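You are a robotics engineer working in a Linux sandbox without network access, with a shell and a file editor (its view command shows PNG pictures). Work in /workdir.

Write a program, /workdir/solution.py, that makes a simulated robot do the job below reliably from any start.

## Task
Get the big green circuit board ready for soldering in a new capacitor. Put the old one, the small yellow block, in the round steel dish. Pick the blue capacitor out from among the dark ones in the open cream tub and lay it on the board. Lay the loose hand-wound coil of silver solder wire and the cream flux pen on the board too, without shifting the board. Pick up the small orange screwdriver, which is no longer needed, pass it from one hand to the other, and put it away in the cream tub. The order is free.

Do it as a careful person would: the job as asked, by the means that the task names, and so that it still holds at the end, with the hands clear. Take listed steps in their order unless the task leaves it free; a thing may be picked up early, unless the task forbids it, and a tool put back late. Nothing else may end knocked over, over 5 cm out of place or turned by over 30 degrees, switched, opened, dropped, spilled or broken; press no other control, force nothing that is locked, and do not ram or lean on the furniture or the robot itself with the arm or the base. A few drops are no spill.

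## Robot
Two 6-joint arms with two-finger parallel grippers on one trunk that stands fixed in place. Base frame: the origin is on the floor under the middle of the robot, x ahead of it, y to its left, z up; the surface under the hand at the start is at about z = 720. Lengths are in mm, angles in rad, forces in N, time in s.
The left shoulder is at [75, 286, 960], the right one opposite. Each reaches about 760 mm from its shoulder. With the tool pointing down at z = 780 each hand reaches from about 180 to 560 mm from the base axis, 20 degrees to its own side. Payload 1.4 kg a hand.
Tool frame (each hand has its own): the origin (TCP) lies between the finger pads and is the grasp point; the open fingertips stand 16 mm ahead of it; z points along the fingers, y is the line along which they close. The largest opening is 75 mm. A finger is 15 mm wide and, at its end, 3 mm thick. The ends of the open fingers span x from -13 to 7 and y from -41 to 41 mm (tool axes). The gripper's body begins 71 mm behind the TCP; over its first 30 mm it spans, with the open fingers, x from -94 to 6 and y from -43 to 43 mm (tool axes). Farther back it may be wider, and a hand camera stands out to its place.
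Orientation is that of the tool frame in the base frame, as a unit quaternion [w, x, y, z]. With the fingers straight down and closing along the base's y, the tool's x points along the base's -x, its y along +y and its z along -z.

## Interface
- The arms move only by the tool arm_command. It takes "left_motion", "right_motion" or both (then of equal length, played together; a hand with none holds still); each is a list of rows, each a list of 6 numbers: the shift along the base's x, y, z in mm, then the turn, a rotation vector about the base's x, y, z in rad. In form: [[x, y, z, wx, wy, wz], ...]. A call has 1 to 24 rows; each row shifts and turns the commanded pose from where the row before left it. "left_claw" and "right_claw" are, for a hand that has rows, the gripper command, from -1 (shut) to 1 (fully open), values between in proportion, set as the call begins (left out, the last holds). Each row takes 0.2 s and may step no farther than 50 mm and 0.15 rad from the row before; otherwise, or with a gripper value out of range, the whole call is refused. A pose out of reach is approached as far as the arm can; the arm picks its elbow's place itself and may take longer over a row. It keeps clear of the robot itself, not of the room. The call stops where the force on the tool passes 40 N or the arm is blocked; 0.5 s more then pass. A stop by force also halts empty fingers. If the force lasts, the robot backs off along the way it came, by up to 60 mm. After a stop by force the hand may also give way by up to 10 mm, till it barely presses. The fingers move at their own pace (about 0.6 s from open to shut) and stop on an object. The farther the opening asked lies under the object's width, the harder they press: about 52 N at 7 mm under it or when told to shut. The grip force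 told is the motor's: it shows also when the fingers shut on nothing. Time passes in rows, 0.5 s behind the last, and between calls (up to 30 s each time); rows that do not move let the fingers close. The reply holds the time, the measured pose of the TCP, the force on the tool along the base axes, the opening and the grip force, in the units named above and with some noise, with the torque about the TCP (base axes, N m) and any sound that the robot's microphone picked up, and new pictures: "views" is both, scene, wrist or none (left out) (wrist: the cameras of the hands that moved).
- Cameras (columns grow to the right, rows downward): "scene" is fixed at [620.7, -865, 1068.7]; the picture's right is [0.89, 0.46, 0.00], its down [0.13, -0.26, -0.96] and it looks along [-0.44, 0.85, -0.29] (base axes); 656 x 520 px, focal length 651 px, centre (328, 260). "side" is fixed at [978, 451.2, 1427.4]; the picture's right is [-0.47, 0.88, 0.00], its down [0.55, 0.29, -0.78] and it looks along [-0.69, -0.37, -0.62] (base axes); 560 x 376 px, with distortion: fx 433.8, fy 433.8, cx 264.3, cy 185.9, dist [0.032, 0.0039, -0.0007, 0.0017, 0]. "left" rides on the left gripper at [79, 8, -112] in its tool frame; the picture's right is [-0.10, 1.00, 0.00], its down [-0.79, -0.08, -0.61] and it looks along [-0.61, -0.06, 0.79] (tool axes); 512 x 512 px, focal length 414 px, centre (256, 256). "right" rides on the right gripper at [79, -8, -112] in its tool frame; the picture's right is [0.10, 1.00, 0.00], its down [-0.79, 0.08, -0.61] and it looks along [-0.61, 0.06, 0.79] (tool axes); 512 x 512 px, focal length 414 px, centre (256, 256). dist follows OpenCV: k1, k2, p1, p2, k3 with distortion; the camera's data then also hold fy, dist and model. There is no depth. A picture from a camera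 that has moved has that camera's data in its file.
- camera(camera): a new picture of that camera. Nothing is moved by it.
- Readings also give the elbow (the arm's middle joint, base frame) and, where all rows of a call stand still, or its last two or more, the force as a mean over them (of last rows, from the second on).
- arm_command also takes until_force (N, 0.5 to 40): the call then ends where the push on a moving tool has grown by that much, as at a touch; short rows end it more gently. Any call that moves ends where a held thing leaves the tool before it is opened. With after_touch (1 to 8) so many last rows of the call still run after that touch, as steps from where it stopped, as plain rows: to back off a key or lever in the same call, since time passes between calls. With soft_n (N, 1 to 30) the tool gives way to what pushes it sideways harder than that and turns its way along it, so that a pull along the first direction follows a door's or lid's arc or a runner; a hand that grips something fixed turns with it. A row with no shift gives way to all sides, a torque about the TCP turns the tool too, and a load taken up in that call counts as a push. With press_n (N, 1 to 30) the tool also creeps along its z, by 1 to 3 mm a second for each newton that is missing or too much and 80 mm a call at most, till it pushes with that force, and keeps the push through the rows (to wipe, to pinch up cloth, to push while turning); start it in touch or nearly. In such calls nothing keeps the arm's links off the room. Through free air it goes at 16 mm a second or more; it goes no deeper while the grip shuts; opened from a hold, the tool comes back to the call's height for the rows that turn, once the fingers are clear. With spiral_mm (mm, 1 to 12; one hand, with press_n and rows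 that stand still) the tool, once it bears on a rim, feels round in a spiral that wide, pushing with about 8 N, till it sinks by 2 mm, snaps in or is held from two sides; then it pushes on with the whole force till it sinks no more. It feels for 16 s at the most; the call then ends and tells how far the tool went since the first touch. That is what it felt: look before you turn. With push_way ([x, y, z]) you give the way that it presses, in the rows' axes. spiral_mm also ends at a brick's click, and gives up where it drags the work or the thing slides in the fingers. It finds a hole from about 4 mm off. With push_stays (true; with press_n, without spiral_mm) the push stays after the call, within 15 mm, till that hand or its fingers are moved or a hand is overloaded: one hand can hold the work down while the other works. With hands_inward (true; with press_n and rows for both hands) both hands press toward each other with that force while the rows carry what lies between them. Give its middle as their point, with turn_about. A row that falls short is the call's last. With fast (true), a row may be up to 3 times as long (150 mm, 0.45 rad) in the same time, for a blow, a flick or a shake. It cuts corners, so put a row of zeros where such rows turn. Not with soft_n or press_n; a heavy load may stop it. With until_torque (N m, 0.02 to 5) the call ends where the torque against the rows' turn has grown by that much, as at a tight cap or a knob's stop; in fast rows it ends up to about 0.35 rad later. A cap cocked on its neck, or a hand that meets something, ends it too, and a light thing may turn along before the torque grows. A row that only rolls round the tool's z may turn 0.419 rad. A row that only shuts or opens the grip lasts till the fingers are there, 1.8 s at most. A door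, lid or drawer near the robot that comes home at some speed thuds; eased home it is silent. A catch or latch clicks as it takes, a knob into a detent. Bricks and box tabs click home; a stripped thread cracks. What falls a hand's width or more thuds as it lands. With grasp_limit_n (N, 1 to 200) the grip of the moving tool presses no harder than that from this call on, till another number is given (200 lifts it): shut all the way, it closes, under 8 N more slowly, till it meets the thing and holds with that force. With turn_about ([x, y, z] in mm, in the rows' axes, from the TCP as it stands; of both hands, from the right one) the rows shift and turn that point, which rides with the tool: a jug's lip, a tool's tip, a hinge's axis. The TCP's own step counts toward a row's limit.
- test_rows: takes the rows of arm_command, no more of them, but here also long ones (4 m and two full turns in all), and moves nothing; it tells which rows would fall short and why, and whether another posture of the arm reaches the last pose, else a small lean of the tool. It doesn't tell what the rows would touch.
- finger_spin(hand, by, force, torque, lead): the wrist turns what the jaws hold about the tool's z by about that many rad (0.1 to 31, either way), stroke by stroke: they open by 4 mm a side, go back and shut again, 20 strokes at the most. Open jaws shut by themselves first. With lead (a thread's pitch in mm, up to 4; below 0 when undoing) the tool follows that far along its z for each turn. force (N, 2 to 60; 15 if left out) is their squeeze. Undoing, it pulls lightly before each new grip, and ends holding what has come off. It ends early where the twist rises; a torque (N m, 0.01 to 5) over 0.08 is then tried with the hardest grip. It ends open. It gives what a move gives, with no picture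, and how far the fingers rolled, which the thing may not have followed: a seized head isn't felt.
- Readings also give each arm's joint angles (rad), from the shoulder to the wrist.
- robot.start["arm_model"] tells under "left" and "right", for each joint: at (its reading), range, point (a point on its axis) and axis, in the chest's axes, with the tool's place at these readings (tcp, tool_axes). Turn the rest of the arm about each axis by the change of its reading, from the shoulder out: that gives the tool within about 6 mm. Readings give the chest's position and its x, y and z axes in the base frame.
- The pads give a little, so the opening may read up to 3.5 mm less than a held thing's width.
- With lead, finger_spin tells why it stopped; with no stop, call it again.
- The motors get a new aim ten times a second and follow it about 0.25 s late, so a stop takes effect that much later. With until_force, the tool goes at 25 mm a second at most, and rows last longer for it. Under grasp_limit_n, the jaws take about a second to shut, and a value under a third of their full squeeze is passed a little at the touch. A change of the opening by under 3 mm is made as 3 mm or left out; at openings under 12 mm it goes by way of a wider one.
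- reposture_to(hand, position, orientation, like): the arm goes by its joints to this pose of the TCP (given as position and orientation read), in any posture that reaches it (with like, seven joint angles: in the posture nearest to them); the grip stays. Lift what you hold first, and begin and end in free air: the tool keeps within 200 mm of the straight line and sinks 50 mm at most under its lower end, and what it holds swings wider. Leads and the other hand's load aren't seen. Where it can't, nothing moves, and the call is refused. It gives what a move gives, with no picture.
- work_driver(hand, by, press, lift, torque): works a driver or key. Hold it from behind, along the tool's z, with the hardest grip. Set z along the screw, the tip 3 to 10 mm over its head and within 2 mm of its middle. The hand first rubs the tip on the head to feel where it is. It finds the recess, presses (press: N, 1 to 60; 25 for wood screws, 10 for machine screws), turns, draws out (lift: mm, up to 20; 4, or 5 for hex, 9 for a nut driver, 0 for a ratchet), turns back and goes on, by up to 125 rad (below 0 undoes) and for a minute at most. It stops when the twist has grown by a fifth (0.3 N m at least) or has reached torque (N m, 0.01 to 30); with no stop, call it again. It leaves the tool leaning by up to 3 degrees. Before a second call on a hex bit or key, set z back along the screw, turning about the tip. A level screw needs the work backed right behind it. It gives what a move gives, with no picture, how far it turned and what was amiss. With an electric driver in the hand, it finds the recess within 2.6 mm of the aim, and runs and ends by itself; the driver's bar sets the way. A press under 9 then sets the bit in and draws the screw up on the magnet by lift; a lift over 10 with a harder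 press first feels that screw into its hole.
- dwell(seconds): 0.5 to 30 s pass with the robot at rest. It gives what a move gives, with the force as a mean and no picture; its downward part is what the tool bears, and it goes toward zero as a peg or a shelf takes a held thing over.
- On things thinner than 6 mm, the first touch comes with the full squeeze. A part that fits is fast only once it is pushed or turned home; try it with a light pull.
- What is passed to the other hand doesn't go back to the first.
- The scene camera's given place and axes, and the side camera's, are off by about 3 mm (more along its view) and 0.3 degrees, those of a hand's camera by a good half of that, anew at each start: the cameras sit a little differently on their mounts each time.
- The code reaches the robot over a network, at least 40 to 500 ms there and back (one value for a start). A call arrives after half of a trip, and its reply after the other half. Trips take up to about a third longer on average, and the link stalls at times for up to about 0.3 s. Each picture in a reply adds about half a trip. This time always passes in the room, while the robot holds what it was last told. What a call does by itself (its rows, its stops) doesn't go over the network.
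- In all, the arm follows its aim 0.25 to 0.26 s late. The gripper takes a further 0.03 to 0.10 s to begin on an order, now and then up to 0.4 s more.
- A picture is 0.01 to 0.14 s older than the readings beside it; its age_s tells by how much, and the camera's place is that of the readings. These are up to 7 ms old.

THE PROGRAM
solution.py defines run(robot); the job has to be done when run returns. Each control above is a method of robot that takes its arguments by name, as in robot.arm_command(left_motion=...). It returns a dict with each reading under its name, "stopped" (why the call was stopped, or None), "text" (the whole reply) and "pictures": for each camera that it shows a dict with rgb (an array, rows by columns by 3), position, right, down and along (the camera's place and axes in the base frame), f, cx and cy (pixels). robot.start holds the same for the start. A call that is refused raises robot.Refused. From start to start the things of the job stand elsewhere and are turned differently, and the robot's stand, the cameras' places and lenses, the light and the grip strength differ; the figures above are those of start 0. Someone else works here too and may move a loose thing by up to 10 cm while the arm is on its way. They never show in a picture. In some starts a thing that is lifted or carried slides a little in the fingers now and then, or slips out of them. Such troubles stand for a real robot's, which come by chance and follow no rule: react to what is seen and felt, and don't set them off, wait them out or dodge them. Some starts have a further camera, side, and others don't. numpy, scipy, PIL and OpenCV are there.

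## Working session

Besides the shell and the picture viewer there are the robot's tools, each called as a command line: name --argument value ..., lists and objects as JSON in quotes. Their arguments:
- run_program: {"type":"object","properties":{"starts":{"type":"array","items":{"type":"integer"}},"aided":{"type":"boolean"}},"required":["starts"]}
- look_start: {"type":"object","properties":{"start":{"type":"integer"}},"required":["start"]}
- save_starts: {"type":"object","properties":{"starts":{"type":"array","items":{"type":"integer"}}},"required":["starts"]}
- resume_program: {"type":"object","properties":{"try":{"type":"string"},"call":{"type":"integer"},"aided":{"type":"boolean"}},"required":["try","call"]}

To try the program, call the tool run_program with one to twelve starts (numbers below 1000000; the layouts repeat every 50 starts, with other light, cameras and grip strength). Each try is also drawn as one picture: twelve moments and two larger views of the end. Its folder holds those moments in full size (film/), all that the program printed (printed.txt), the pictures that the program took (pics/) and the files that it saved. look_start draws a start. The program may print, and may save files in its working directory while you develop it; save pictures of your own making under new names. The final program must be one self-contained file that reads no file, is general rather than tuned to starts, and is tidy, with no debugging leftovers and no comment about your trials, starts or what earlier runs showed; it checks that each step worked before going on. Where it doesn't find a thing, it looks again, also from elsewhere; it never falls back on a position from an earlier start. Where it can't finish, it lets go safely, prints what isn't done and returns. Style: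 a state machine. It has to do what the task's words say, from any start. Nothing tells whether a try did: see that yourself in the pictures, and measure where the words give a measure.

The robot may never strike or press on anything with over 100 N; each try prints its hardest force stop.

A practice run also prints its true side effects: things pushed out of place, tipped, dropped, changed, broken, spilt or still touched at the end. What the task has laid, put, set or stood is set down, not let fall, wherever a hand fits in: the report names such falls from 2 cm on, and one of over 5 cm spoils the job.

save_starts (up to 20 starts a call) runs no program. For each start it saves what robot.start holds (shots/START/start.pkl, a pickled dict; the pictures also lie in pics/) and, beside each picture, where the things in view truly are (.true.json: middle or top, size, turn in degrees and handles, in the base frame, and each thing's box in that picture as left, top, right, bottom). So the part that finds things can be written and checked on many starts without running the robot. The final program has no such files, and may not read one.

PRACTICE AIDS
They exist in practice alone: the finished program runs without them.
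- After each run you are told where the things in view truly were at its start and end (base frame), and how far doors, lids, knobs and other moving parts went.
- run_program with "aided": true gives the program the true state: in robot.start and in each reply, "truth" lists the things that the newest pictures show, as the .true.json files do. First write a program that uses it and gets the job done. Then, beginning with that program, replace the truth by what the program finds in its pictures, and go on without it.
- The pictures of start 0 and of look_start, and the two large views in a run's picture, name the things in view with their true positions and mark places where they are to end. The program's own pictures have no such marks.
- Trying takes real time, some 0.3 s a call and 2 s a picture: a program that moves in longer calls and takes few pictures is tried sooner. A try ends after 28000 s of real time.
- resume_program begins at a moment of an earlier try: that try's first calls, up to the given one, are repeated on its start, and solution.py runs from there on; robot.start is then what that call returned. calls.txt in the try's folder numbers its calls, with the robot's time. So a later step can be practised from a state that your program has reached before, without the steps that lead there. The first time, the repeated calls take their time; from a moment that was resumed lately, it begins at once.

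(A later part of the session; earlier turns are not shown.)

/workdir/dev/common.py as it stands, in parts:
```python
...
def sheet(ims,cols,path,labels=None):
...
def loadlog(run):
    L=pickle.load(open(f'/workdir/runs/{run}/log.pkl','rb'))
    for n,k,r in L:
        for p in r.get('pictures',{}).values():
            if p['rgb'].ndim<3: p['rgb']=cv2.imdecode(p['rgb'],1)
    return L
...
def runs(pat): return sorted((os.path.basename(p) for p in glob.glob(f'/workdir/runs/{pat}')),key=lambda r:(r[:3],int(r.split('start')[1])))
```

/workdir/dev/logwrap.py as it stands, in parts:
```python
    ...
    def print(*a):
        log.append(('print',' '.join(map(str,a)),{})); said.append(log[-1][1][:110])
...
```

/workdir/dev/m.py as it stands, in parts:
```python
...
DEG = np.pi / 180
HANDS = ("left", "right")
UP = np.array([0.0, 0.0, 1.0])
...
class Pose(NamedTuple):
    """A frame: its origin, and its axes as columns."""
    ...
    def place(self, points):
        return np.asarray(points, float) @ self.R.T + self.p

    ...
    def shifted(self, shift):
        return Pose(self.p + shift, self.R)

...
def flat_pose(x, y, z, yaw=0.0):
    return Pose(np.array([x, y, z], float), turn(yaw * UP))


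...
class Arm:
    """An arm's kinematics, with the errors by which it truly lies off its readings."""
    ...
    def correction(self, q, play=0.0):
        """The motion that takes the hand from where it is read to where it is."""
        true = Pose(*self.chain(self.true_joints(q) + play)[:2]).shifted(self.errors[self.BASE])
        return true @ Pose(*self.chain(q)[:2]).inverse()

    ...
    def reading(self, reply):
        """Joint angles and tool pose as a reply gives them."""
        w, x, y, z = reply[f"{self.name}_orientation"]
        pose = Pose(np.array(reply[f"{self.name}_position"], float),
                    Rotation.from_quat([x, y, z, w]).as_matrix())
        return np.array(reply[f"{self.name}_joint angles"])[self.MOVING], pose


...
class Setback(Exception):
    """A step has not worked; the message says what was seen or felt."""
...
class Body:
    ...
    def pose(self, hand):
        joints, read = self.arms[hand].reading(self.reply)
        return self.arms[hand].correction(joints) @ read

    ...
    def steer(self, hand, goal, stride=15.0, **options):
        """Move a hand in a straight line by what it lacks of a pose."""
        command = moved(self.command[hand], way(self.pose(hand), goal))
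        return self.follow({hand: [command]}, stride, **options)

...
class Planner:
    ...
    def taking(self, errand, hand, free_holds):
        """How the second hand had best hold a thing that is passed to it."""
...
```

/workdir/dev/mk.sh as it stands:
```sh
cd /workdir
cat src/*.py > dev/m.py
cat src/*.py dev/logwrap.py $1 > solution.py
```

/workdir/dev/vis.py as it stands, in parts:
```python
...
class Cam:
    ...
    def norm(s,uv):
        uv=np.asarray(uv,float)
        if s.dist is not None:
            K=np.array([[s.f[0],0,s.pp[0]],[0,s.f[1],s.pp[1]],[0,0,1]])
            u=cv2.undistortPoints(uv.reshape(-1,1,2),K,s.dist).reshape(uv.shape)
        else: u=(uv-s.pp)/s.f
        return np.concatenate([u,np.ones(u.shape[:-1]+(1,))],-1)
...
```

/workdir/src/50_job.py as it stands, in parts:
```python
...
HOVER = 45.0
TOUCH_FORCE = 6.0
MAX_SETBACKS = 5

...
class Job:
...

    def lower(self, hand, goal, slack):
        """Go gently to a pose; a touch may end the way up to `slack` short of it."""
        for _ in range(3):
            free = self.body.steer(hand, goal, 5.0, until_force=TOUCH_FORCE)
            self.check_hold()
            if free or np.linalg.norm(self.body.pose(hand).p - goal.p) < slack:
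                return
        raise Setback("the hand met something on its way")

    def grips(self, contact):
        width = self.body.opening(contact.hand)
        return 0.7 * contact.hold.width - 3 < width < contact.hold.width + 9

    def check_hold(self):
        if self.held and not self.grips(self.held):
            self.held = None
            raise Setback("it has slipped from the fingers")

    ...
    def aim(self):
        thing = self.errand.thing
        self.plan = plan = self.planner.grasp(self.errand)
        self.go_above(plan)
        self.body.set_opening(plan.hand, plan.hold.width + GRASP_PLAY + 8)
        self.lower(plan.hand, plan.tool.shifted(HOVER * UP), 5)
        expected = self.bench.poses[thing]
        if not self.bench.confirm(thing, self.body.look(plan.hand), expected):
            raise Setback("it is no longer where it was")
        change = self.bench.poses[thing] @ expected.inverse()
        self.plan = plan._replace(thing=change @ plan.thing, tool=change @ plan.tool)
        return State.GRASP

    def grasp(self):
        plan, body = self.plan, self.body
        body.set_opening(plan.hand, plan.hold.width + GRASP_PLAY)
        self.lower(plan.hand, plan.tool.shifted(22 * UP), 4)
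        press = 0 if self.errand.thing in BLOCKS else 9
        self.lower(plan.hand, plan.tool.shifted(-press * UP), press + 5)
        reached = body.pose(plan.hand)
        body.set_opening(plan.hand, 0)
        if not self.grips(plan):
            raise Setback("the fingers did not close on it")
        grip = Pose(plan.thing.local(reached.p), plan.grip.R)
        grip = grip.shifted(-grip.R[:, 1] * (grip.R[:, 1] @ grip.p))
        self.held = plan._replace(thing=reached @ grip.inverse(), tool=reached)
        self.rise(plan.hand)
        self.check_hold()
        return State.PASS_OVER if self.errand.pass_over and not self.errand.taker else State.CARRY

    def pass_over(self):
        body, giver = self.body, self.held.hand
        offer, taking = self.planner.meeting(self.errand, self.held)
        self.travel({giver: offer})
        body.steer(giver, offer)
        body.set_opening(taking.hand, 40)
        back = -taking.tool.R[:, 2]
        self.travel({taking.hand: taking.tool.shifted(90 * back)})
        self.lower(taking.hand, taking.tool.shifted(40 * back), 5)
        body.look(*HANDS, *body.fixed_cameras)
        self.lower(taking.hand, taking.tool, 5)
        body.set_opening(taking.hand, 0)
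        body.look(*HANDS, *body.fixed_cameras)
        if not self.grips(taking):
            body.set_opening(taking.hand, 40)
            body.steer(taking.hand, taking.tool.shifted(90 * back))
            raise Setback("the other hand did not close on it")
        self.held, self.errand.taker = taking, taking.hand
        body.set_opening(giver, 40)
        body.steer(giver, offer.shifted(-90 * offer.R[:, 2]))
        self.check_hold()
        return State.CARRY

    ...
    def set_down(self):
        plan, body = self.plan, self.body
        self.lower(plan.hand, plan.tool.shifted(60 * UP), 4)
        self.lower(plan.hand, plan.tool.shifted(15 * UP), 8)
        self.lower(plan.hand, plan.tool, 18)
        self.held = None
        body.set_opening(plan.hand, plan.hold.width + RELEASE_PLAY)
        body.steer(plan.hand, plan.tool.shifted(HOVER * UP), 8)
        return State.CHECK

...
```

run_program --starts '[1]' --aided true

```text
start 1: the program ran to its end; ended at 463 s after 312 calls; force stops 0; side effects: flux pen was dropped, not set down; small driver was dropped, not set down; blue film capacitor was let fall 5 cm into its place; flux pen was let fall 5 cm into its place; orange screwdriver was let fall 11 cm into its place; picture: runs/008_start1/film.png
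truly, at the start (base frame, mm): yellow film capacitor middle [443.0, -256.0, 727.0], turned 160.0 degrees; steel dish middle [545.0, -259.0, 744.0], turned -91.0 degrees; blue film capacitor middle [274.0, -62.0, 752.0], turned -58.0 degrees; green circuit board middle [344.0, 243.0, 731.0], turned 9.0 degrees; hand coil of solder middle [551.0, 355.0, 728.0], turned 84.0 degrees; flux pen middle [418.0, -329.0, 728.0], turned 32.0 degrees; orange screwdriver middle [345.0, -400.0, 726.0], turned 6.0 degrees; open parts tub middle [299.0, -97.0, 755.0], turned -98.0 degrees; black one microfarad capacitor middle [346.0, -118.0, 752.0], turned -16.0 degrees; black one-point-five microfarad capacitor middle [274.0, -132.0, 730.0], turned -8.0 degrees; black two microfarad capacitor middle [349.0, -122.0, 733.0], turned -13.0 degrees; brown four microfarad capacitor middle [353.0, -68.0, 755.0], turned -26.0 degrees; brown five microfarad capacitor middle [350.0, -77.0, 734.0], turned -18.0 degrees; black eight microfarad capacitor middle [262.0, -66.0, 733.0], turned -98.0 degrees; black point-three microfarad capacitor middle [304.0, -67.0, 732.0], turned -96.0 degrees; black wire offcut middle [523.0, -264.0, 726.0]
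truly, at the end (base frame, mm): yellow film capacitor middle [539.0, -258.0, 735.0], turned 163.0 degrees; steel dish middle [545.0, -259.0, 744.0], turned -91.0 degrees; blue film capacitor middle [328.0, 215.0, 753.0], turned -124.0 degrees; green circuit board middle [344.0, 243.0, 731.0], turned 9.0 degrees; hand coil of solder middle [298.0, 332.0, 757.0], turned 171.0 degrees; flux pen middle [351.0, 151.0, 748.0], turned 86.0 degrees; orange screwdriver middle [452.0, -10.0, 726.0], turned 7.0 degrees; open parts tub middle [299.0, -97.0, 755.0], turned -98.0 degrees; forty-seven ohm resistor middle [550.0, 493.0, 725.0], turned -82.0 degrees; rusty flat file middle [615.0, -444.0, 726.0], turned 164.0 degrees; black wire offcut middle [523.0, -264.0, 726.0]; green nine-volt battery middle [620.0, 498.0, 728.0], turned -100.0 degrees; board brush middle [609.0, 565.0, 728.0], turned 2.0 degrees; black one-point-five microfarad capacitor middle [274.0, -132.0, 730.0], turned -8.0 degrees; red screwdriver middle [713.0, -418.0, 736.0], turned -6.0 degrees; black one microfarad capacitor middle [346.0, -118.0, 752.0], turned -16.0 degrees
truly, parts that move: long-nose pliers handle turns from 0 (shut) to 32 (open) degrees: -0 at the start, -0 to -0 on the way, -0 at the end; wire strippers handle turns from 0 (shut) to 32 (open) degrees: -0 at the start, -0 to -0 on the way, -0 at the end; solder pump button slides from 0 (shut) to 3 (open) mm: -0 at the start, -0 to -0 on the way, -0 at the end
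['coil of solder: the hand met something on its way', 'coil of solder: the hand met something on its way', 'coil of solder: the hand met something on its way', 'blue capacitor: the hand met something on its way', 'blue capacitor: the hand met something on its way', 'blue capacitor: the hand met something on its way', 'blue capacitor: the hand met something on its way', 'blue capacitor: the hand met something on its way']
```

```bash
cd /workdir/dev && cat > tr.py <<'E'
from common import *; from m import *; from t_see import N,OFF
import sys
NM={s.name:s for s in N}
def tpose(sh,r):
    for T in r.get('truth',[]):
        if T['name']==N[sh]:
            P=flat_pose(*T['centre'],T['yaw']*DEG); return Pose(P.place(OFF.get(sh,(0,0,0))),P.R),T['tilt']
    return None,None
if __name__=='__main__':
  L=loadlog(sys.argv[1]); a=int(sys.argv[2]) if len(sys.argv)>2 else 0; b=int(sys.argv[3]) if len(sys.argv)>3 else 10**6
  brief=len(sys.argv)<3
  call=0; sh=None; A={h:Arm(h,L[0][2]) for h in HANDS}; line=''
  f=lambda v,d=0:'('+' '.join('%.*f'%(d,x) for x in v)+')'
  for n,k,r in L[1:]:
    if n not in('state','print','fit'): call+=1
    if n=='state':
        sh=NM.get(k['thing'])
        for h in HANDS: A[h].errors=k['errors'][h]
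    if not a<=call<=b: continue
    if n=='state':
        if brief: print(('\n' if k['name']=='choose' else '')+'%s@%d'%(k['name']+(':'+k['thing'][:4] if k['name'] in('aim','find') else ''),call),end=' ')
        else: print('==',k['name'],k['thing'],k['plan'] and f(k['plan']['tool'][0]))
    elif n=='print': print('!!',k,end=' ' if brief else '\n')
    elif brief: continue
    elif n=='fit': print('   fit',k['thing'],k['n'],f(k['pose'][0],1),'%.0f'%(Pose(*k['pose']).yaw/DEG),'%.2f %.2f'%(k['agreement'],k['amount']))
    elif n=='arm_command':
        for h in HANDS:
            if h+'_motion' in k:
                q,P=A[h].reading(r); P=A[h].correction(q)@P; T,tilt=tpose(sh,r) if sh else (None,None)
                print(call,h[0],len(k[h+'_motion']),f(np.sum(k[h+'_motion'],0)[:3]),'uf' if 'until_force' in k else '','->',f(P.p,1),'F',f(r[h+'_wrist_force']),'w%.1f'%r[h+'_gripper_width'],(r['stopped'] or '')[:70],'T'+f(T.p) if T else '')
    elif n=='camera':
        T,tilt=tpose(sh,r) if sh else (None,None); print(call,'cam',k['camera'],'T'+f(T.p)+' %.0f t%d'%(T.yaw/DEG,tilt) if T else '')
    else: print(call,n)
E
python tr.py 008_start1; python tr.py 008_start1 22 75 | grep -v "fit.* 18 "
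```

```text
survey@0 
choose@21 aim:yell@21 grasp@26 carry@31 set_down@35 check@42 
choose@46 aim:coil@46 grasp@51 !! coil of solder: the hand met something on its way recover@55 
choose@56 find:coil@56 aim:coil@81 !! coil of solder: the hand met something on its way recover@87 
choose@88 find:coil@88 aim:coil@113 grasp@119 !! coil of solder: the hand met something on its way recover@123 
choose@124 find:coil@124 aim:coil@149 grasp@156 carry@164 set_down@168 check@173 
choose@177 aim:blue@177 grasp@182 carry@187 set_down@191 !! blue capacitor: the hand met something on its way recover@194 carry@194 set_down@198 !! blue capacitor: the hand met something on its way recover@201 carry@201 set_down@206 !! blue capacitor: the hand met something on its way recover@209 carry@209 set_down@213 !! blue capacitor: the hand met something on its way recover@216 carry@216 set_down@220 !! blue capacitor: the hand met something on its way recover@223 
choose@224 aim:flux@224 grasp@229 carry@234 set_down@238 !! flux pen: the hand met something on its way recover@241 carry@241 set_down@244 !! flux pen: the hand met something on its way recover@247 carry@247 set_down@251 !! flux pen: the hand met something on its way recover@254 carry@254 set_down@257 !! flux pen: the hand met something on its way recover@260 carry@260 set_down@264 !! flux pen: the hand met something on its way recover@267 
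choose@268 aim:scre@268 grasp@274 pass_over@279 !! screwdriver: the hand met something on its way recover@286 pass_over@286 !! screwdriver: the hand met something on its way recover@291 pass_over@291 !! screwdriver: the hand met something on its way recover@297 pass_over@297 !! screwdriver: the hand met something on its way recover@302 pass_over@302 !! screwdriver: the hand met something on its way recover@308 
choose@309 finish@309 !! Not done: the blue capacitor is not at the circuit board. !! Not done: the flux pen is not at the circuit board. !! Not done: the screwdriver is not at the tub. 22 l 12 (-120 51 12)  -> (262.9 501.4 938.5) F (3 3 1) w75.0  T(443 -256 727)
23 r 18 (109 -84 -111)  -> (436.9 -254.4 842.1) F (3 2 1) w75.0  T(443 -256 727)
24 r 2 (0 0 0)  -> (436.6 -254.3 841.6) F (1 -0 1) w52.1  T(443 -256 727)
25 r 12 (-1 -2 -57) uf -> (434.9 -255.1 784.7) F (0 0 2) w52.1  T(443 -256 727)
26 cam right T(443 -256 727) 160 t0
   fit yellow capacitor 1 (441.1 -260.3 725.2) 161 0.96 0.96
== grasp yellow capacitor (436 -259 739)
27 r 2 (0 0 0)  -> (434.9 -255.3 784.4) F (0 0 2) w44.0  T(443 -256 727)
28 r 5 (1 -3 -24) uf -> (435.9 -258.1 760.2) F (-0 1 1) w44.0  T(443 -256 727)
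29 r 5 (-0 -0 -22) uf -> (435.5 -258.8 738.5) F (0 0 2) w44.0  T(443 -256 727)
30 r 2 (0 0 0)  -> (435.5 -258.7 738.4) F (-0 0 1) w18.9  T(443 -257 727)
31 r 7 (0 0 98)  -> (431.0 -259.8 824.2) F (-0 2 -3) w18.9  T(436 -258 812)
== carry yellow capacitor (436 -259 739)
32 r 6 (102 1 7)  -> (535.4 -257.0 837.5) F (-7 -0 -1) w18.9  T(542 -254 828)
33 cam right T(542 -254 828) 163 t2
34 cam scene T(542 -254 828) 163 t2
35 cam side T(542 -254 828) 163 t2
== set_down yellow capacitor (537 -259 743)
36 r 7 (1 -2 -34) uf -> (535.4 -257.8 815.8) F (-2 1 -1) w18.9 stopped in row 6 (right hand): the force on the tool changed by as muc T(542 -255 806)
37 r 3 (1 -1 -12) uf -> (536.2 -257.7 815.8) F (-2 1 0) w18.9 stopped in row 2 (right hand): the force on the tool changed by as muc T(543 -256 806)
38 r 3 (1 -1 -12) uf -> (539.1 -259.0 810.3) F (-1 0 2) w18.9  T(546 -256 801)
39 r 11 (-2 0 -52) uf -> (531.9 -260.0 759.4) F (1 -1 -1) w18.9 stopped in row 11 (right hand): the force on the tool changed by as mu T(539 -258 749)
40 r 4 (5 1 -16) uf -> (531.8 -259.2 759.2) F (3 0 -0) w18.9 stopped in row 3 (right hand): the force on the tool changed by as muc T(539 -258 749)
41 r 2 (0 0 0)  -> (531.7 -259.8 759.0) F (-1 -1 -0) w29.8  T(539 -258 735)
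42 r 4 (5 1 29)  -> (534.7 -259.6 779.5) F (-6 -1 -1) w29.8  T(539 -258 735)
== check yellow capacitor (537 -259 743)
43 cam right T(539 -258 735) 163 t0
44 cam scene T(539 -258 735) 163 t0
45 cam side T(539 -258 735) 163 t0
   fit yellow capacitor 1 (537.4 -261.7 729.4) 164 0.57 0.58
46 r 4 (0 0 56)  -> (536.4 -259.3 834.8) F (-0 0 -2) w29.8  T(539 -258 735)
== choose yellow capacitor (537 -259 743)
== aim coil of solder (537 -259 743)
47 r 15 (-278 -243 89)  -> (263.3 -501.9 939.3) F (4 -2 1) w29.8  T(547 331 728)
48 l 15 (283 -170 -101)  -> (539.3 334.4 837.1) F (-7 0 1) w75.0  T(547 331 728)
49 l 2 (0 0 0)  -> (539.4 334.3 837.0) F (-5 0 -1) w75.0  T(547 331 728)
50 l 12 (1 -2 -55) uf -> (544.9 332.4 785.5) F (2 1 1) w75.0  T(547 331 728)
51 cam left T(547 331 728) 84 t0
   fit coil of solder 1 (545.8 329.1 724.2) 3 1.00 1.00
== grasp coil of solder (540 329 738)
52 l 2 (0 0 0)  -> (544.8 332.0 785.0) F (-0 0 2) w71.0  T(547 331 728)
53 l 6 (-4 -3 -25) uf -> (540.5 330.8 770.4) F (2 0 -1) w71.0 stopped in row 5 (left hand): the force on the tool changed by as much T(547 331 728)
54 l 3 (-0 -2 -11) uf -> (540.5 330.4 770.8) F (1 0 0) w71.0 stopped in row 2 (left hand): the force on the tool changed by as much T(547 331 728)
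55 l 3 (-0 -2 -11) uf -> (540.6 330.8 770.8) F (-3 0 -0) w71.0 stopped in row 2 (left hand): the force on the tool changed by as much T(547 331 728)
!! coil of solder: the hand met something on its way
== recover coil of solder (540 329 738)
56 l 2 (0 0 0)  -> (540.5 330.3 770.9) F (-2 1 0) w71.0  T(547 331 728)
== choose coil of solder (540 329 738)
== find coil of solder (540 329 738)
57 l 5 (0 0 65)  -> (538.8 329.9 825.5) F (-0 -0 -3) w71.0  T(547 331 728)
58 l 15 (-284 171 100)  -> (263.4 499.0 938.8) F (6 3 0) w71.0  T(547 331 728)
59 cam scene T(547 331 728) 84 t0
60 cam side T(547 331 728) 84 t0
61 l 18 (70 -373 11)  -> (330.6 130.0 949.9) F (-6 6 -3) w71.0  T(547 331 728)
61 r 18 (-10 81 20)  -> (254.5 -423.9 957.9) F (1 -4 2) w29.8  T(547 331 728)
62 cam left T(547 331 728) 84 t0
63 cam right T(547 331 728) 84 t0
64 l 18 (100 -70 -18)  -> (427.4 59.3 931.2) F (-7 3 -2) w71.0  T(547 331 728)
64 r 18 (48 -61 -0)  -> (301.0 -481.7 959.2) F (-4 2 -2) w29.8  T(547 331 728)
65 cam left T(547 331 728) 84 t0
66 cam right T(547 331 728) 84 t0
67 l 14 (-170 191 26)  -> (264.0 248.3 960.1) F (3 -2 2) w71.0  T(547 331 728)
67 r 14 (130 81 -27)  -> (430.8 -402.9 930.9) F (-10 1 -2) w29.8  T(547 331 728)
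68 cam left T(547 331 728) 84 t0
69 cam right T(547 331 728) 84 t0
70 l 20 (30 -30 1)  -> (291.9 217.4 959.7) F (3 -2 1) w71.0  T(547 331 728)
70 r 20 (-159 141 30)  -> (276.2 -262.2 960.5) F (4 -2 0) w29.8  T(547 331 728)
71 cam left T(547 331 728) 84 t0
72 cam right T(547 331 728) 84 t0
73 l 18 (160 111 -28)  -> (450.3 327.1 930.5) F (-9 -2 -2) w71.0  T(547 331 728)
73 r 18 (197 90 -28)  -> (472.2 -172.7 930.7) F (-5 -2 -2) w29.8  T(547 331 728)
74 cam left T(547 331 728) 84 t0
75 cam right T(547 331 728) 84 t0
```

```bash
cd /workdir/src && python - <<'E'
s=open('50_job.py').read()
old=s[s.index('    def lower(self'):s.index('    def grips(')]
new='''    def ease(self, hand, goal, slack=14.0):
        """Go gently to a pose; a touch may hold the hand back by up to `slack`."""
        self.body.steer(hand, goal, 5.0, until_force=GUARD_FORCE)
        self.check_hold()
        if np.linalg.norm(self.body.pose(hand).p - goal.p) > slack:
            raise Setback("the hand met something on its way")

'''
s=s.replace(old,new).replace("TOUCH_FORCE = 6.0","GUARD_FORCE = 22.0")
s=s.replace("self.lower(plan.hand, plan.tool.shifted(HOVER * UP), 5)","self.ease(plan.hand, plan.tool.shifted(HOVER * UP))")
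s=s.replace("self.lower(plan.hand, plan.tool.shifted(22 * UP), 4)","self.ease(plan.hand, plan.tool.shifted(22 * UP))")
s=s.replace("else 9\n        self.lower(plan.hand, plan.tool.shifted(-press * UP), press + 5)","else 4\n        self.ease(plan.hand, plan.tool.shifted(-press * UP), press + 6)")
s=s.replace("self.lower(taking.hand, taking.tool.shifted(40 * back), 5)","self.ease(taking.hand, taking.tool.shifted(40 * back))")
s=s.replace("self.lower(taking.hand, taking.tool, 5)","self.ease(taking.hand, taking.tool)")
s=s.replace('''        self.lower(plan.hand, plan.tool.shifted(60 * UP), 4)
        self.lower(plan.hand, plan.tool.shifted(15 * UP), 8)
        self.lower(plan.hand, plan.tool, 18)
''','''        for height in (50, 15, 0):
            self.ease(plan.hand, plan.tool.shifted(height * UP))
''')
s=s.replace("MAX_SETBACKS = 5","MAX_SETBACKS = 3")
open('50_job.py','w').write(s)
E
cd ../dev; sh mk.sh
```

```text
(no output)
```

run_program --starts '[1,6]' --aided true

```text
start 1: the program ran to its end; ended at 318 s after 191 calls; force stops 0; side effects: small driver was dropped, not set down; orange screwdriver was let fall 6 cm into its place; picture: runs/009_start1/film.png
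truly, at the start (base frame, mm): yellow film capacitor middle [443.0, -256.0, 727.0], turned 160.0 degrees; steel dish middle [545.0, -259.0, 744.0], turned -91.0 degrees; blue film capacitor middle [274.0, -62.0, 752.0], turned -58.0 degrees; green circuit board middle [344.0, 243.0, 731.0], turned 9.0 degrees; hand coil of solder middle [551.0, 355.0, 728.0], turned 84.0 degrees; flux pen middle [418.0, -329.0, 728.0], turned 32.0 degrees; orange screwdriver middle [345.0, -400.0, 726.0], turned 6.0 degrees; open parts tub middle [299.0, -97.0, 755.0], turned -98.0 degrees; black one microfarad capacitor middle [346.0, -118.0, 752.0], turned -16.0 degrees; black one-point-five microfarad capacitor middle [274.0, -132.0, 730.0], turned -8.0 degrees; black two microfarad capacitor middle [349.0, -122.0, 733.0], turned -13.0 degrees; brown four microfarad capacitor middle [353.0, -68.0, 755.0], turned -26.0 degrees; brown five microfarad capacitor middle [350.0, -77.0, 734.0], turned -18.0 degrees; black eight microfarad capacitor middle [262.0, -66.0, 733.0], turned -98.0 degrees; black point-three microfarad capacitor middle [304.0, -67.0, 732.0], turned -96.0 degrees; black wire offcut middle [523.0, -264.0, 726.0]
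truly, at the end (base frame, mm): yellow film capacitor middle [541.0, -257.0, 735.0], turned -104.0 degrees; steel dish middle [545.0, -259.0, 744.0], turned -91.0 degrees; blue film capacitor middle [342.0, 241.0, 756.0], turned -117.0 degrees; green circuit board middle [344.0, 244.0, 731.0], turned 10.0 degrees; hand coil of solder middle [351.0, 337.0, 759.0], turned 9.0 degrees; flux pen middle [338.0, 151.0, 747.0], turned 107.0 degrees; orange screwdriver middle [308.0, -103.0, 729.0], turned -96.0 degrees; open parts tub middle [299.0, -97.0, 755.0], turned -98.0 degrees; forty-seven ohm resistor middle [550.0, 493.0, 725.0], turned -82.0 degrees; black wire offcut middle [523.0, -264.0, 726.0]; rusty flat file middle [615.0, -444.0, 726.0], turned 164.0 degrees; green nine-volt battery middle [620.0, 498.0, 728.0], turned -100.0 degrees; board brush middle [609.0, 565.0, 728.0], turned 2.0 degrees; black one-point-five microfarad capacitor middle [275.0, -133.0, 730.0], turned -8.0 degrees; red screwdriver middle [713.0, -418.0, 736.0], turned -6.0 degrees; black one microfarad capacitor middle [346.0, -118.0, 752.0], turned -16.0 degrees
truly, parts that move: long-nose pliers handle turns from 0 (shut) to 32 (open) degrees: -0 at the start, -0 to -0 on the way, -0 at the end; wire strippers handle turns from 0 (shut) to 32 (open) degrees: -0 at the start, -0 to -0 on the way, -0 at the end; solder pump button slides from 0 (shut) to 3 (open) mm: -0 at the start, -0 to -0 on the way, -0 at the end
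['screwdriver: it is no longer where it was', 'screwdriver: the hand met something on its way', 'screwdriver: the hand met something on its way', 'Not done: the screwdriver is not at the tub.']

start 6: the program ran to its end; ended at 372 s after 217 calls; force stops 0; side effects: none; picture: runs/009_start6/film.png
truly, at the start (base frame, mm): yellow film capacitor middle [440.0, -164.0, 727.0], turned 40.0 degrees; steel dish middle [548.0, -192.0, 744.0], turned 46.0 degrees; blue film capacitor middle [388.0, 54.0, 752.0], turned -116.0 degrees; green circuit board middle [323.0, 342.0, 731.0], turned -6.0 degrees; hand coil of solder middle [537.0, 352.0, 728.0], turned -59.0 degrees; flux pen middle [346.0, -276.0, 728.0], turned -98.0 degrees; orange screwdriver middle [392.0, -417.0, 726.0], turned -117.0 degrees; open parts tub middle [371.0, 14.0, 755.0], turned -157.0 degrees; black eight microfarad capacitor middle [378.0, 61.0, 733.0], turned -156.0 degrees; black one-point-five microfarad capacitor middle [328.0, 17.0, 730.0], turned -66.0 degrees; black point-three microfarad capacitor middle [400.0, 25.0, 732.0], turned -154.0 degrees; black one microfarad capacitor middle [378.0, -37.0, 752.0], turned -74.0 degrees; brown four microfarad capacitor middle [424.0, -18.0, 755.0], turned -84.0 degrees; brown five microfarad capacitor middle [415.0, -19.0, 734.0], turned -76.0 degrees; black two microfarad capacitor middle [376.0, -41.0, 733.0], turned -71.0 degrees; red test probe middle [530.0, 74.0, 731.0], turned -74.0 degrees
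truly, at the end (base frame, mm): yellow film capacitor middle [395.0, -111.0, 727.0], turned 40.0 degrees; steel dish middle [548.0, -192.0, 744.0], turned 46.0 degrees; blue film capacitor middle [313.0, 356.0, 757.0], turned 73.0 degrees; green circuit board middle [320.0, 343.0, 731.0], turned -8.0 degrees; hand coil of solder middle [355.0, 430.0, 759.0], turned -13.0 degrees; flux pen middle [332.0, 236.0, 748.0], turned 45.0 degrees; orange screwdriver middle [347.0, 13.0, 729.0], turned 98.0 degrees; open parts tub middle [371.0, 14.0, 755.0], turned -157.0 degrees; forty-seven ohm resistor middle [550.0, 593.0, 725.0], turned -82.0 degrees; copper wire coil middle [646.0, 436.0, 775.0], turned -72.0 degrees; green nine-volt battery middle [620.0, 598.0, 728.0], turned -100.0 degrees; grey wire coil middle [652.0, 388.0, 775.0], turned -63.0 degrees; grey cable hank middle [648.0, 414.0, 749.0], turned -73.0 degrees; rusty flat file middle [615.0, -344.0, 726.0], turned 164.0 degrees; board brush middle [609.0, 665.0, 728.0], turned 2.0 degrees
truly, parts that move: long-nose pliers handle turns from 0 (shut) to 32 (open) degrees: -0 at the start, -0 to -0 on the way, -0 at the end; wire strippers handle turns from 0 (shut) to 32 (open) degrees: -0 at the start, -0 to -0 on the way, -0 at the end
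['yellow capacitor: it is no longer where it was', 'yellow capacitor: it is no longer where it was', 'yellow capacitor: it is no longer where it was', 'screwdriver: the hand met something on its way', 'Not done: the yellow capacitor is not at the steel dish.']
```

```bash
cd /workdir/dev && python tr.py 009_start1; python tr.py 009_start6; echo; python tr.py 009_start1 118 192 | grep -v "fit.* 1[68] " | awk '/== find/{s=1} /== aim/{s=0} !s' | grep -v "cam s"
```

```text
survey@0 
choose@21 aim:yell@21 grasp@26 carry@31 set_down@35 check@40 
choose@44 aim:coil@44 grasp@49 carry@54 set_down@59 check@64 
choose@68 aim:blue@68 grasp@73 carry@78 set_down@82 check@87 
choose@91 aim:flux@91 grasp@95 carry@100 set_down@104 check@109 
choose@113 aim:scre@113 !! screwdriver: it is no longer where it was recover@118 
choose@119 find:scre@119 aim:scre@144 grasp@149 pass_over@154 carry@171 set_down@176 !! screwdriver: the hand met something on its way recover@179 carry@179 set_down@184 !! screwdriver: the hand met something on its way recover@185 
choose@186 finish@186 !! Not done: the screwdriver is not at the tub. survey@0 
choose@21 aim:yell@21 !! yellow capacitor: it is no longer where it was recover@26 
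choose@27 find:yell@27 aim:yell@52 !! yellow capacitor: it is no longer where it was recover@57 
choose@58 find:yell@58 aim:yell@83 !! yellow capacitor: it is no longer where it was recover@88 
choose@89 aim:coil@89 grasp@95 carry@100 set_down@105 check@110 
choose@114 aim:blue@114 grasp@119 carry@124 set_down@130 check@135 
choose@139 aim:flux@139 grasp@144 carry@149 set_down@154 check@159 
choose@163 aim:scre@163 grasp@168 pass_over@173 carry@191 set_down@196 !! screwdriver: the hand met something on its way recover@199 carry@199 set_down@204 check@209 
choose@213 finish@213 !! Not done: the yellow capacitor is not at the steel dish. 
118 cam right T(350 -343 726) 8 t0
   fit screwdriver 1 (340.9 -401.5 729.9) 5 0.00 0.00
!! screwdriver: it is no longer where it was
== recover screwdriver (289 -406 740)
119 r 2 (0 0 0)  -> (289.1 -408.1 788.1) F (1 2 2) w36.3  T(350 -343 726)
== choose screwdriver (289 -406 740)
== aim screwdriver (289 -406 740)
145 l 12 (-121 51 9)  -> (262.5 499.6 939.3) F (2 1 0) w57.4  T(350 -343 726)
146 r 12 (-28 -182 -114)  -> (297.2 -347.8 836.6) F (4 -0 0) w36.3  T(350 -343 726)
147 r 2 (0 0 0)  -> (295.9 -347.9 835.9) F (1 0 -0) w44.3  T(350 -343 726)
148 r 11 (-1 -3 -53) uf -> (296.5 -351.8 786.5) F (0 0 2) w44.3  T(350 -343 726)
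149 cam right T(350 -343 726) 8 t0
   fit screwdriver 1 (348.4 -345.7 728.7) 7 0.95 0.95
== grasp screwdriver (297 -352 738)
150 r 2 (0 0 0)  -> (295.5 -351.8 785.4) F (-1 0 2) w36.3  T(350 -343 726)
151 r 6 (1 -1 -25) uf -> (296.4 -352.3 761.7) F (0 1 2) w36.3  T(350 -343 726)
152 r 6 (0 -0 -27) uf -> (298.2 -353.1 737.6) F (-1 2 8) w36.3  T(350 -343 726)
153 r 2 (0 0 0)  -> (298.6 -353.0 737.6) F (-2 1 6) w11.2  T(351 -344 726)
154 r 7 (0 0 98)  -> (293.0 -351.7 826.0) F (-2 1 -3) w11.2  T(344 -343 813)
== pass_over screwdriver (297 -352 738)
155 r 15 (49 343 36)  -> (349.2 -8.7 854.5) F (-4 -2 3) w11.2  T(399 -1 848)
156 r 1 (0 1 1)  -> (350.5 -6.7 855.2) F (-3 -2 0) w11.2  T(400 1 848)
157 l 2 (0 0 0)  -> (261.6 500.3 939.1) F (3 3 1) w40.3  T(400 1 848)
158 l 20 (97 -430 -36)  -> (359.2 75.8 905.8) F (0 1 3) w40.3  T(400 2 848)
159 l 11 (14 -41 -31) uf -> (367.9 36.2 871.6) F (-4 3 2) w40.3  T(400 2 848)
160 cam left T(400 2 848) 1 t54
161 cam right T(400 2 848) 1 t54
164 l 9 (19 -32 -18) uf -> (386.5 5.4 853.5) F (-2 2 1) w40.3  T(400 2 848)
165 l 2 (0 0 0)  -> (387.0 4.6 854.0) F (-2 2 1) w12.1  T(400 2 848)
166 cam left T(400 2 848) 1 t54
167 cam right T(400 2 848) 1 t54
170 r 2 (0 0 0)  -> (350.4 -5.3 855.4) F (-2 -0 2) w40.3  T(400 2 848)
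171 r 7 (-1 -76 51)  -> (344.7 -79.2 900.8) F (2 2 -2) w40.3  T(400 2 848)
== carry screwdriver (297 -352 738)
172 r 19 (-83 -418 23)  -> (262.0 -497.9 937.7) F (4 -3 2) w40.3  T(401 1 848)
173 l 21 (-74 -94 -16)  -> (315.5 -88.7 838.5) F (-4 7 0) w12.1  T(317 -97 828)
174 cam left T(317 -97 828) -102 t109
== set_down screwdriver (315 -90 746)
177 l 9 (-0 -1 -42) uf -> (316.8 -91.8 800.4) F (1 0 3) w12.1  T(319 -100 790)
178 l 8 (-2 2 -39) uf -> (314.6 -91.2 763.7) F (-0 0 1) w12.1  T(316 -99 753)
179 l 4 (1 2 -17) uf -> (315.6 -91.3 760.5) F (-2 3 8) w12.1  T(317 -100 751)
!! screwdriver: the hand met something on its way
== recover screwdriver (315 -90 746)
== carry screwdriver (315 -90 746)
180 l 6 (0 0 76)  -> (311.0 -83.5 804.2) F (-2 1 0) w12.1  T(312 -91 792)
181 l 3 (1 -3 23)  -> (313.7 -85.6 826.4) F (-1 1 -0) w12.1  T(313 -94 815)
182 cam left T(313 -94 815) -103 t108
== set_down screwdriver (315 -90 746)
185 l 7 (2 -4 -30) uf -> (319.0 -95.6 812.6) F (0 -0 2) w12.1  T(320 -104 802)
!! screwdriver: the hand met something on its way
== recover screwdriver (315 -90 746)
186 l 2 (0 0 0)  -> (317.9 -94.7 810.3) F (0 -1 2) w36.3  T(308 -103 729)
== choose screwdriver (315 -90 746)
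== finish None (315 -90 746)
187 l 2 (0 0 26)  -> (315.2 -89.8 821.0) F (-0 -0 -4) w36.3  
188 l 15 (127 314 42)  -> (443.3 216.3 870.3) F (8 -2 -0) w36.3  
189 l 14 (-183 287 65)  -> (263.3 500.1 938.7) F (6 3 2) w36.3  
!! Not done: the screwdriver is not at the tub.
```

View /workdir/runs/009_start6/film.png

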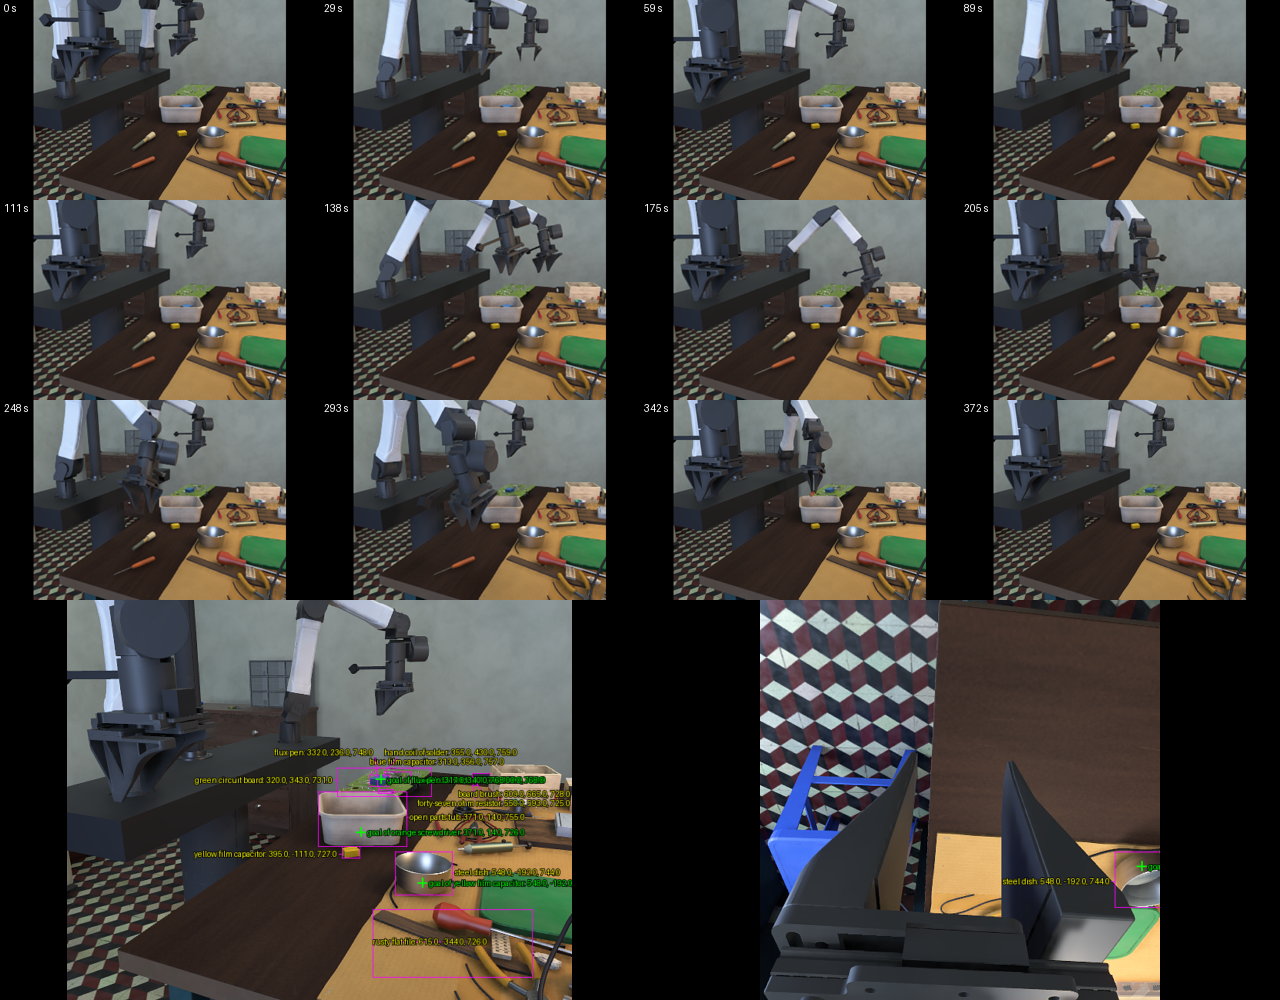

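```bash
cd /workdir/dev && python tr.py 009_start6 52 57 | grep -v "cam s"; cat > watch.py <<'E'
# when do things other than the current one move?
from tr import *
def watch(run,lim=1.5):
    L=loadlog(run); call=0; last={}; st=None; out=[]
    for n,k,r in L:
        if n=='state': st=k
        if n not in('state','print','fit','start'): call+=1
        for T in r.get('truth',[]):
            if 'yaw' not in T: continue
            v=np.r_[T['centre'],T['yaw'],T['tilt']]; p=last.setdefault(T['name'],v); d=v-p; d[3]=(d[3]+180)%360-180
            cur=st and st['thing'] and N[NM[st['thing']]]==T['name']
            if np.abs(d).max()>lim or cur:
                if not cur: out.append('%d %s:%s %s %s'%(call,st['name'],(st['thing'] or '')[:4],T['name'][:22],d.astype(int).tolist()))
                last[T['name']]=v
    return out
if __name__=='__main__':
  for run in runs(sys.argv[1]): print(run,*watch(run)[:12],sep='\n  ')
E
python watch.py '009*'; python tr.py 009_start6 105 111| grep -v "cam s"; python tr.py 009_start6 130 136| grep -v "cam s"; python tr.py 009_start6 154 162| grep -v "cam s"; python tr.py 009_start6 21 21 | grep -A0 "fit" | awk '$(NF-1)>0.45'
```

```text
52 cam right T(395 -111 727) 40 t0
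   fit steel dish 16 (543.1 -188.2 760.5) -0 0.89 4.19
   fit steel dish 16 (595.8 676.3 760.1) -3 0.29 0.60
   fit steel dish 16 (637.8 400.3 756.1) 2 0.29 1.33
   fit steel dish 16 (217.2 -554.9 761.6) 4 0.25 0.56
   fit steel dish 16 (625.8 430.5 755.7) -8 0.29 0.83
   fit steel dish 16 (428.2 63.3 757.1) 8 0.19 0.81
   fit yellow capacitor 16 (391.4 -107.2 725.9) 41 0.49 3.10
== aim yellow capacitor (431 -164 738)
53 l 12 (-119 49 10)  -> (262.6 499.8 939.5) F (-1 -2 -2) w74.9  T(395 -111 727)
54 r 24 (60 65 -111)  -> (388.0 -102.2 841.5) F (-2 -0 1) w43.9  T(395 -111 727)
55 r 2 (0 0 0)  -> (387.9 -102.2 841.6) F (-1 -1 1) w61.9  T(395 -111 727)
56 r 12 (1 -3 -58) uf -> (391.7 -103.7 786.0) F (-1 2 1) w61.9  T(395 -111 727)
57 cam right T(395 -111 727) 40 t0
   fit yellow capacitor 1 (392.1 -105.4 725.8) 40 0.39 0.40
!! yellow capacitor: it is no longer where it was
== recover yellow capacitor (389 -105 739)
009_start1
  178 set_down:scre brown four microfarad  [4, -4, 0, 10, 0]
  179 set_down:scre black point-three micr [2, -2, 0, 0, 1]
  180 carry:scre brown four microfarad  [0, 1, 0, -2, 0]
  180 carry:scre black point-three micr [-4, 5, 0, 0, -1]
  180 carry:scre brown five microfarad  [0, 1, 0, -2, 0]
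  186 recover:scre brown four microfarad  [2, 0, 0, 9, 0]
  186 recover:scre black point-three micr [-9, 2, 0, -1, 0]
009_start6
  108 set_down:coil green circuit board [-1, 1, 2, -1, -1]
  110 set_down:coil green circuit board [1, -1, -2, 0, 1]
  123 grasp:blue black eight microfarad [7, -2, 0, 0, 0]
  134 set_down:blue green circuit board [-3, 1, 0, -1, 0]
  134 set_down:blue hand coil of solder [-2, 0, 0, 0, 0]
  199 set_down:scre black one-point-five m [4, -8, 9, 2, 32]
  199 set_down:scre black one microfarad c [4, 2, 0, -8, 0]
  199 set_down:scre black two microfarad c [3, 3, 0, -9, 0]
  200 carry:scre black one-point-five m [-16, 13, -9, 3, -32]
  208 set_down:scre black one-point-five m [-3, 1, 0, 0, 0]
  209 set_down:scre black one-point-five m [-1, 2, 0, 0, 0]
== set_down coil of solder (322 433 766)
106 l 5 (-1 1 -20) uf -> (322.1 434.5 821.9) F (0 -0 2) w47.5  T(334 436 808)
107 l 9 (-0 -1 -41) uf -> (320.3 433.0 780.6) F (-0 2 3) w47.5  T(331 437 767)
108 l 3 (1 0 -14) uf -> (322.0 434.5 770.6) F (-4 -0 9) w47.5  T(333 438 757)
109 l 2 (0 0 0)  -> (321.9 434.6 771.0) F (0 -0 2) w57.6  T(333 437 757)
110 l 6 (-0 -2 40)  -> (317.9 431.0 799.6) F (2 1 -4) w57.6  T(334 436 759)
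== check coil of solder (322 433 766)
111 cam left T(334 436 759) -13 t5
== set_down blue capacitor (314 360 762)
131 l 6 (2 0 -27) uf -> (317.0 359.9 815.3) F (0 0 2) w35.3  T(322 357 806)
132 l 8 (-3 0 -38) uf -> (313.9 360.7 776.9) F (1 -0 2) w35.3  T(319 357 768)
133 l 3 (0 -1 -15) uf -> (310.2 358.8 765.9) F (-3 -1 6) w35.3  T(315 355 757)
134 l 2 (0 0 0)  -> (311.6 359.2 766.6) F (0 -0 0) w46.1  T(313 356 757)
135 l 6 (2 1 41)  -> (311.3 358.9 797.0) F (-1 0 -4) w46.1  T(313 356 757)
== check blue capacitor (314 360 762)
136 cam left T(313 356 757) 73 t5
== set_down flux pen (323 234 752)
155 r 9 (-0 -0 -40) uf -> (322.4 232.7 804.5) F (1 2 2) w10.1  T(332 236 794)
156 r 8 (0 1 -38) uf -> (322.4 233.7 765.5) F (-2 -2 2) w10.1  T(332 236 755)
157 r 3 (0 -0 -14) uf -> (321.9 233.8 760.2) F (-1 -1 5) w10.1  T(332 237 750)
158 r 2 (0 0 0)  -> (322.7 235.1 759.2) F (-0 -1 4) w23.0  T(332 237 748)
159 r 5 (0 -2 37)  -> (319.3 227.5 767.5) F (1 3 -2) w23.0  T(332 236 748)
== check flux pen (323 234 752)
160 cam right T(332 236 748) 45 t2
   fit flux pen 1 (332.7 246.1 744.5) 45 0.53 0.51
   fit circuit board 18 (314.0 348.2 741.8) 172 0.82 3.31
   fit tub 18 (365.9 17.7 790.0) 22 0.86 4.75
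   fit steel dish 18 (543.5 -187.8 760.7) 2 0.87 3.79
   fit yellow capacitor 18 (435.3 -160.8 725.1) 40 0.88 5.88
   fit coil of solder 18 (518.3 380.5 727.9) -0 0.82 4.21
   fit blue capacitor 18 (383.1 58.4 751.7) 64 0.79 5.15
   fit blue capacitor 18 (188.7 -697.7 730.1) 39 0.47 0.17
   fit flux pen 18 (340.8 -273.6 727.0) -99 0.75 4.56
   fit flux pen 18 (631.7 0.9 733.4) -148 0.46 2.01
   fit screwdriver 18 (387.9 -414.2 725.4) -117 0.96 5.62
   fit screwdriver 18 (413.5 -363.1 725.5) 64 0.51 2.79
   fit screwdriver 18 (354.6 -481.6 725.4) 64 0.47 2.79
```

```bash
cd /workdir/dev && cat > pics.py <<'E'
from common import *
import sys
ims=[];lab=[]
for a in sys.argv[2:]:
    run,cs=a.split(':')
    for c in cs.split(','):
        f=glob.glob('/workdir/runs/%s/pics/%03d_*.png'%(run,int(c)))[0]; ims.append(cv2.imread(f)[...,::-1]); lab.append(run+' '+os.path.basename(f))
sheet(ims,int(sys.argv[1]),'a.png',lab)
E
ls ../runs/009_start6/pics/*.png | xargs -n1 basename | tr '\n' ' ' | sed 's/.png//g'; sed -n 20,28p ../runs/009_start6/calls.txt
```

```text
000_left 000_right 000_scene 000_side 002_left 003_right 006_left 007_right 009_left 010_right 013_left 014_right 016_left 017_right 020_left 021_right 024_left 025_right 032_right 037_scene 038_side 040_left 041_right 044_left 045_right 047_left 048_right 051_left 052_right 054_left 055_right 058_left 059_right 062_left 063_right 070_right 076_scene 077_side 079_left 080_right 083_left 084_right 086_left 087_right 090_left 091_right 093_left 094_right 097_left 098_right 100_left 101_right 108_right 116_left 126_left 127_scene 128_side 134_left 135_scene 136_side 143_left 153_left 154_scene 155_side 161_left 162_scene 163_side 170_right 179_right 180_scene 181_side 187_right 188_scene 189_side 196_right 209_left 210_right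 211_scene 212_side 215_left 216_right 217_scene 218_side 223_left 224_scene 225_side 231_left 232_scene 233_side 239_left 240_scene 241_side 245_scene 246_side 20 28.7 s camera
21 28.9 s camera
22 45.1 s arm_command
23 47.8 s arm_command
24 49.0 s arm_command
25 52.1 s arm_command
26 52.2 s camera
27 53.4 s arm_command
28 54.8 s arm_command
```

```bash
cd /workdir/dev && cat > pics.py <<'E'
from common import *
import sys
ims=[];lab=[]
for a in sys.argv[2:]:
    run,cs=a.split(':'); C=[e for e in loadlog(run) if e[0] not in('state','print','fit')]
    for c in cs.split(','):
        (n,p),=C[int(c)][2]['pictures'].items(); ims.append(p['rgb'][:512,:560]); lab.append(f'{run} {c} {n}')
sheet(ims,int(sys.argv[1]),'a.png',lab)
E
python pics.py 3 009_start6:57,111,136,160,179,194
```

```text
Traceback (most recent call last):
  File "/workdir/dev/pics.py", line 7, in <module>
    (n,p),=C[int(c)][2]['pictures'].items(); ims.append(p['rgb'][:512,:560]); lab.append(f'{run} {c} {n}')
    ^^^^^^
ValueError: not enough values to unpack (expected 1, got 0)
```

View /workdir/dev/a.png

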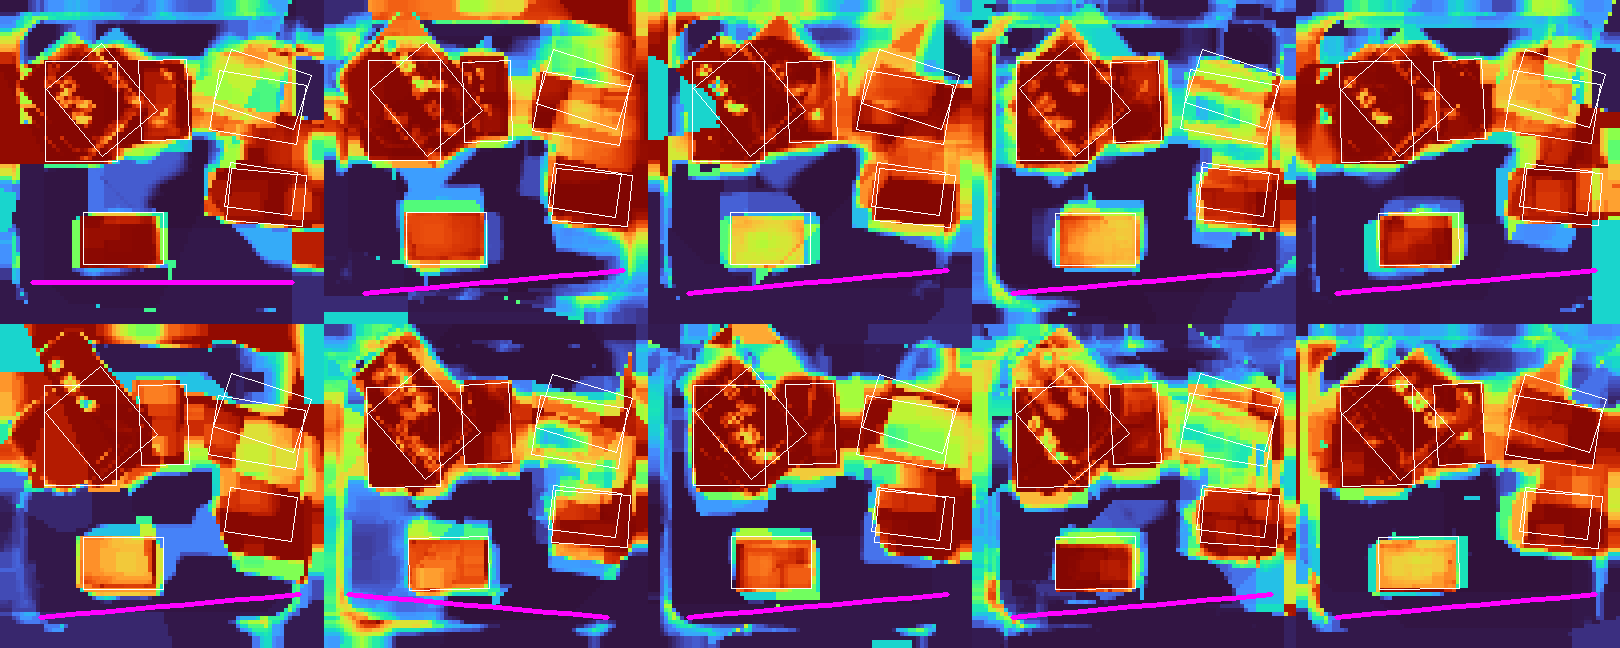

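```bash
cd /workdir/dev && sed -i "s/(n,p),=C\[int(c)\]\[2\]\['pictures'\].items()/(n,p),=next(e[2]['pictures'] for e in C[int(c):] if e[2].get('pictures')).items()/" pics.py && python pics.py 3 009_start6:57,111,136,160,179,194
```

```text
(no output)
```

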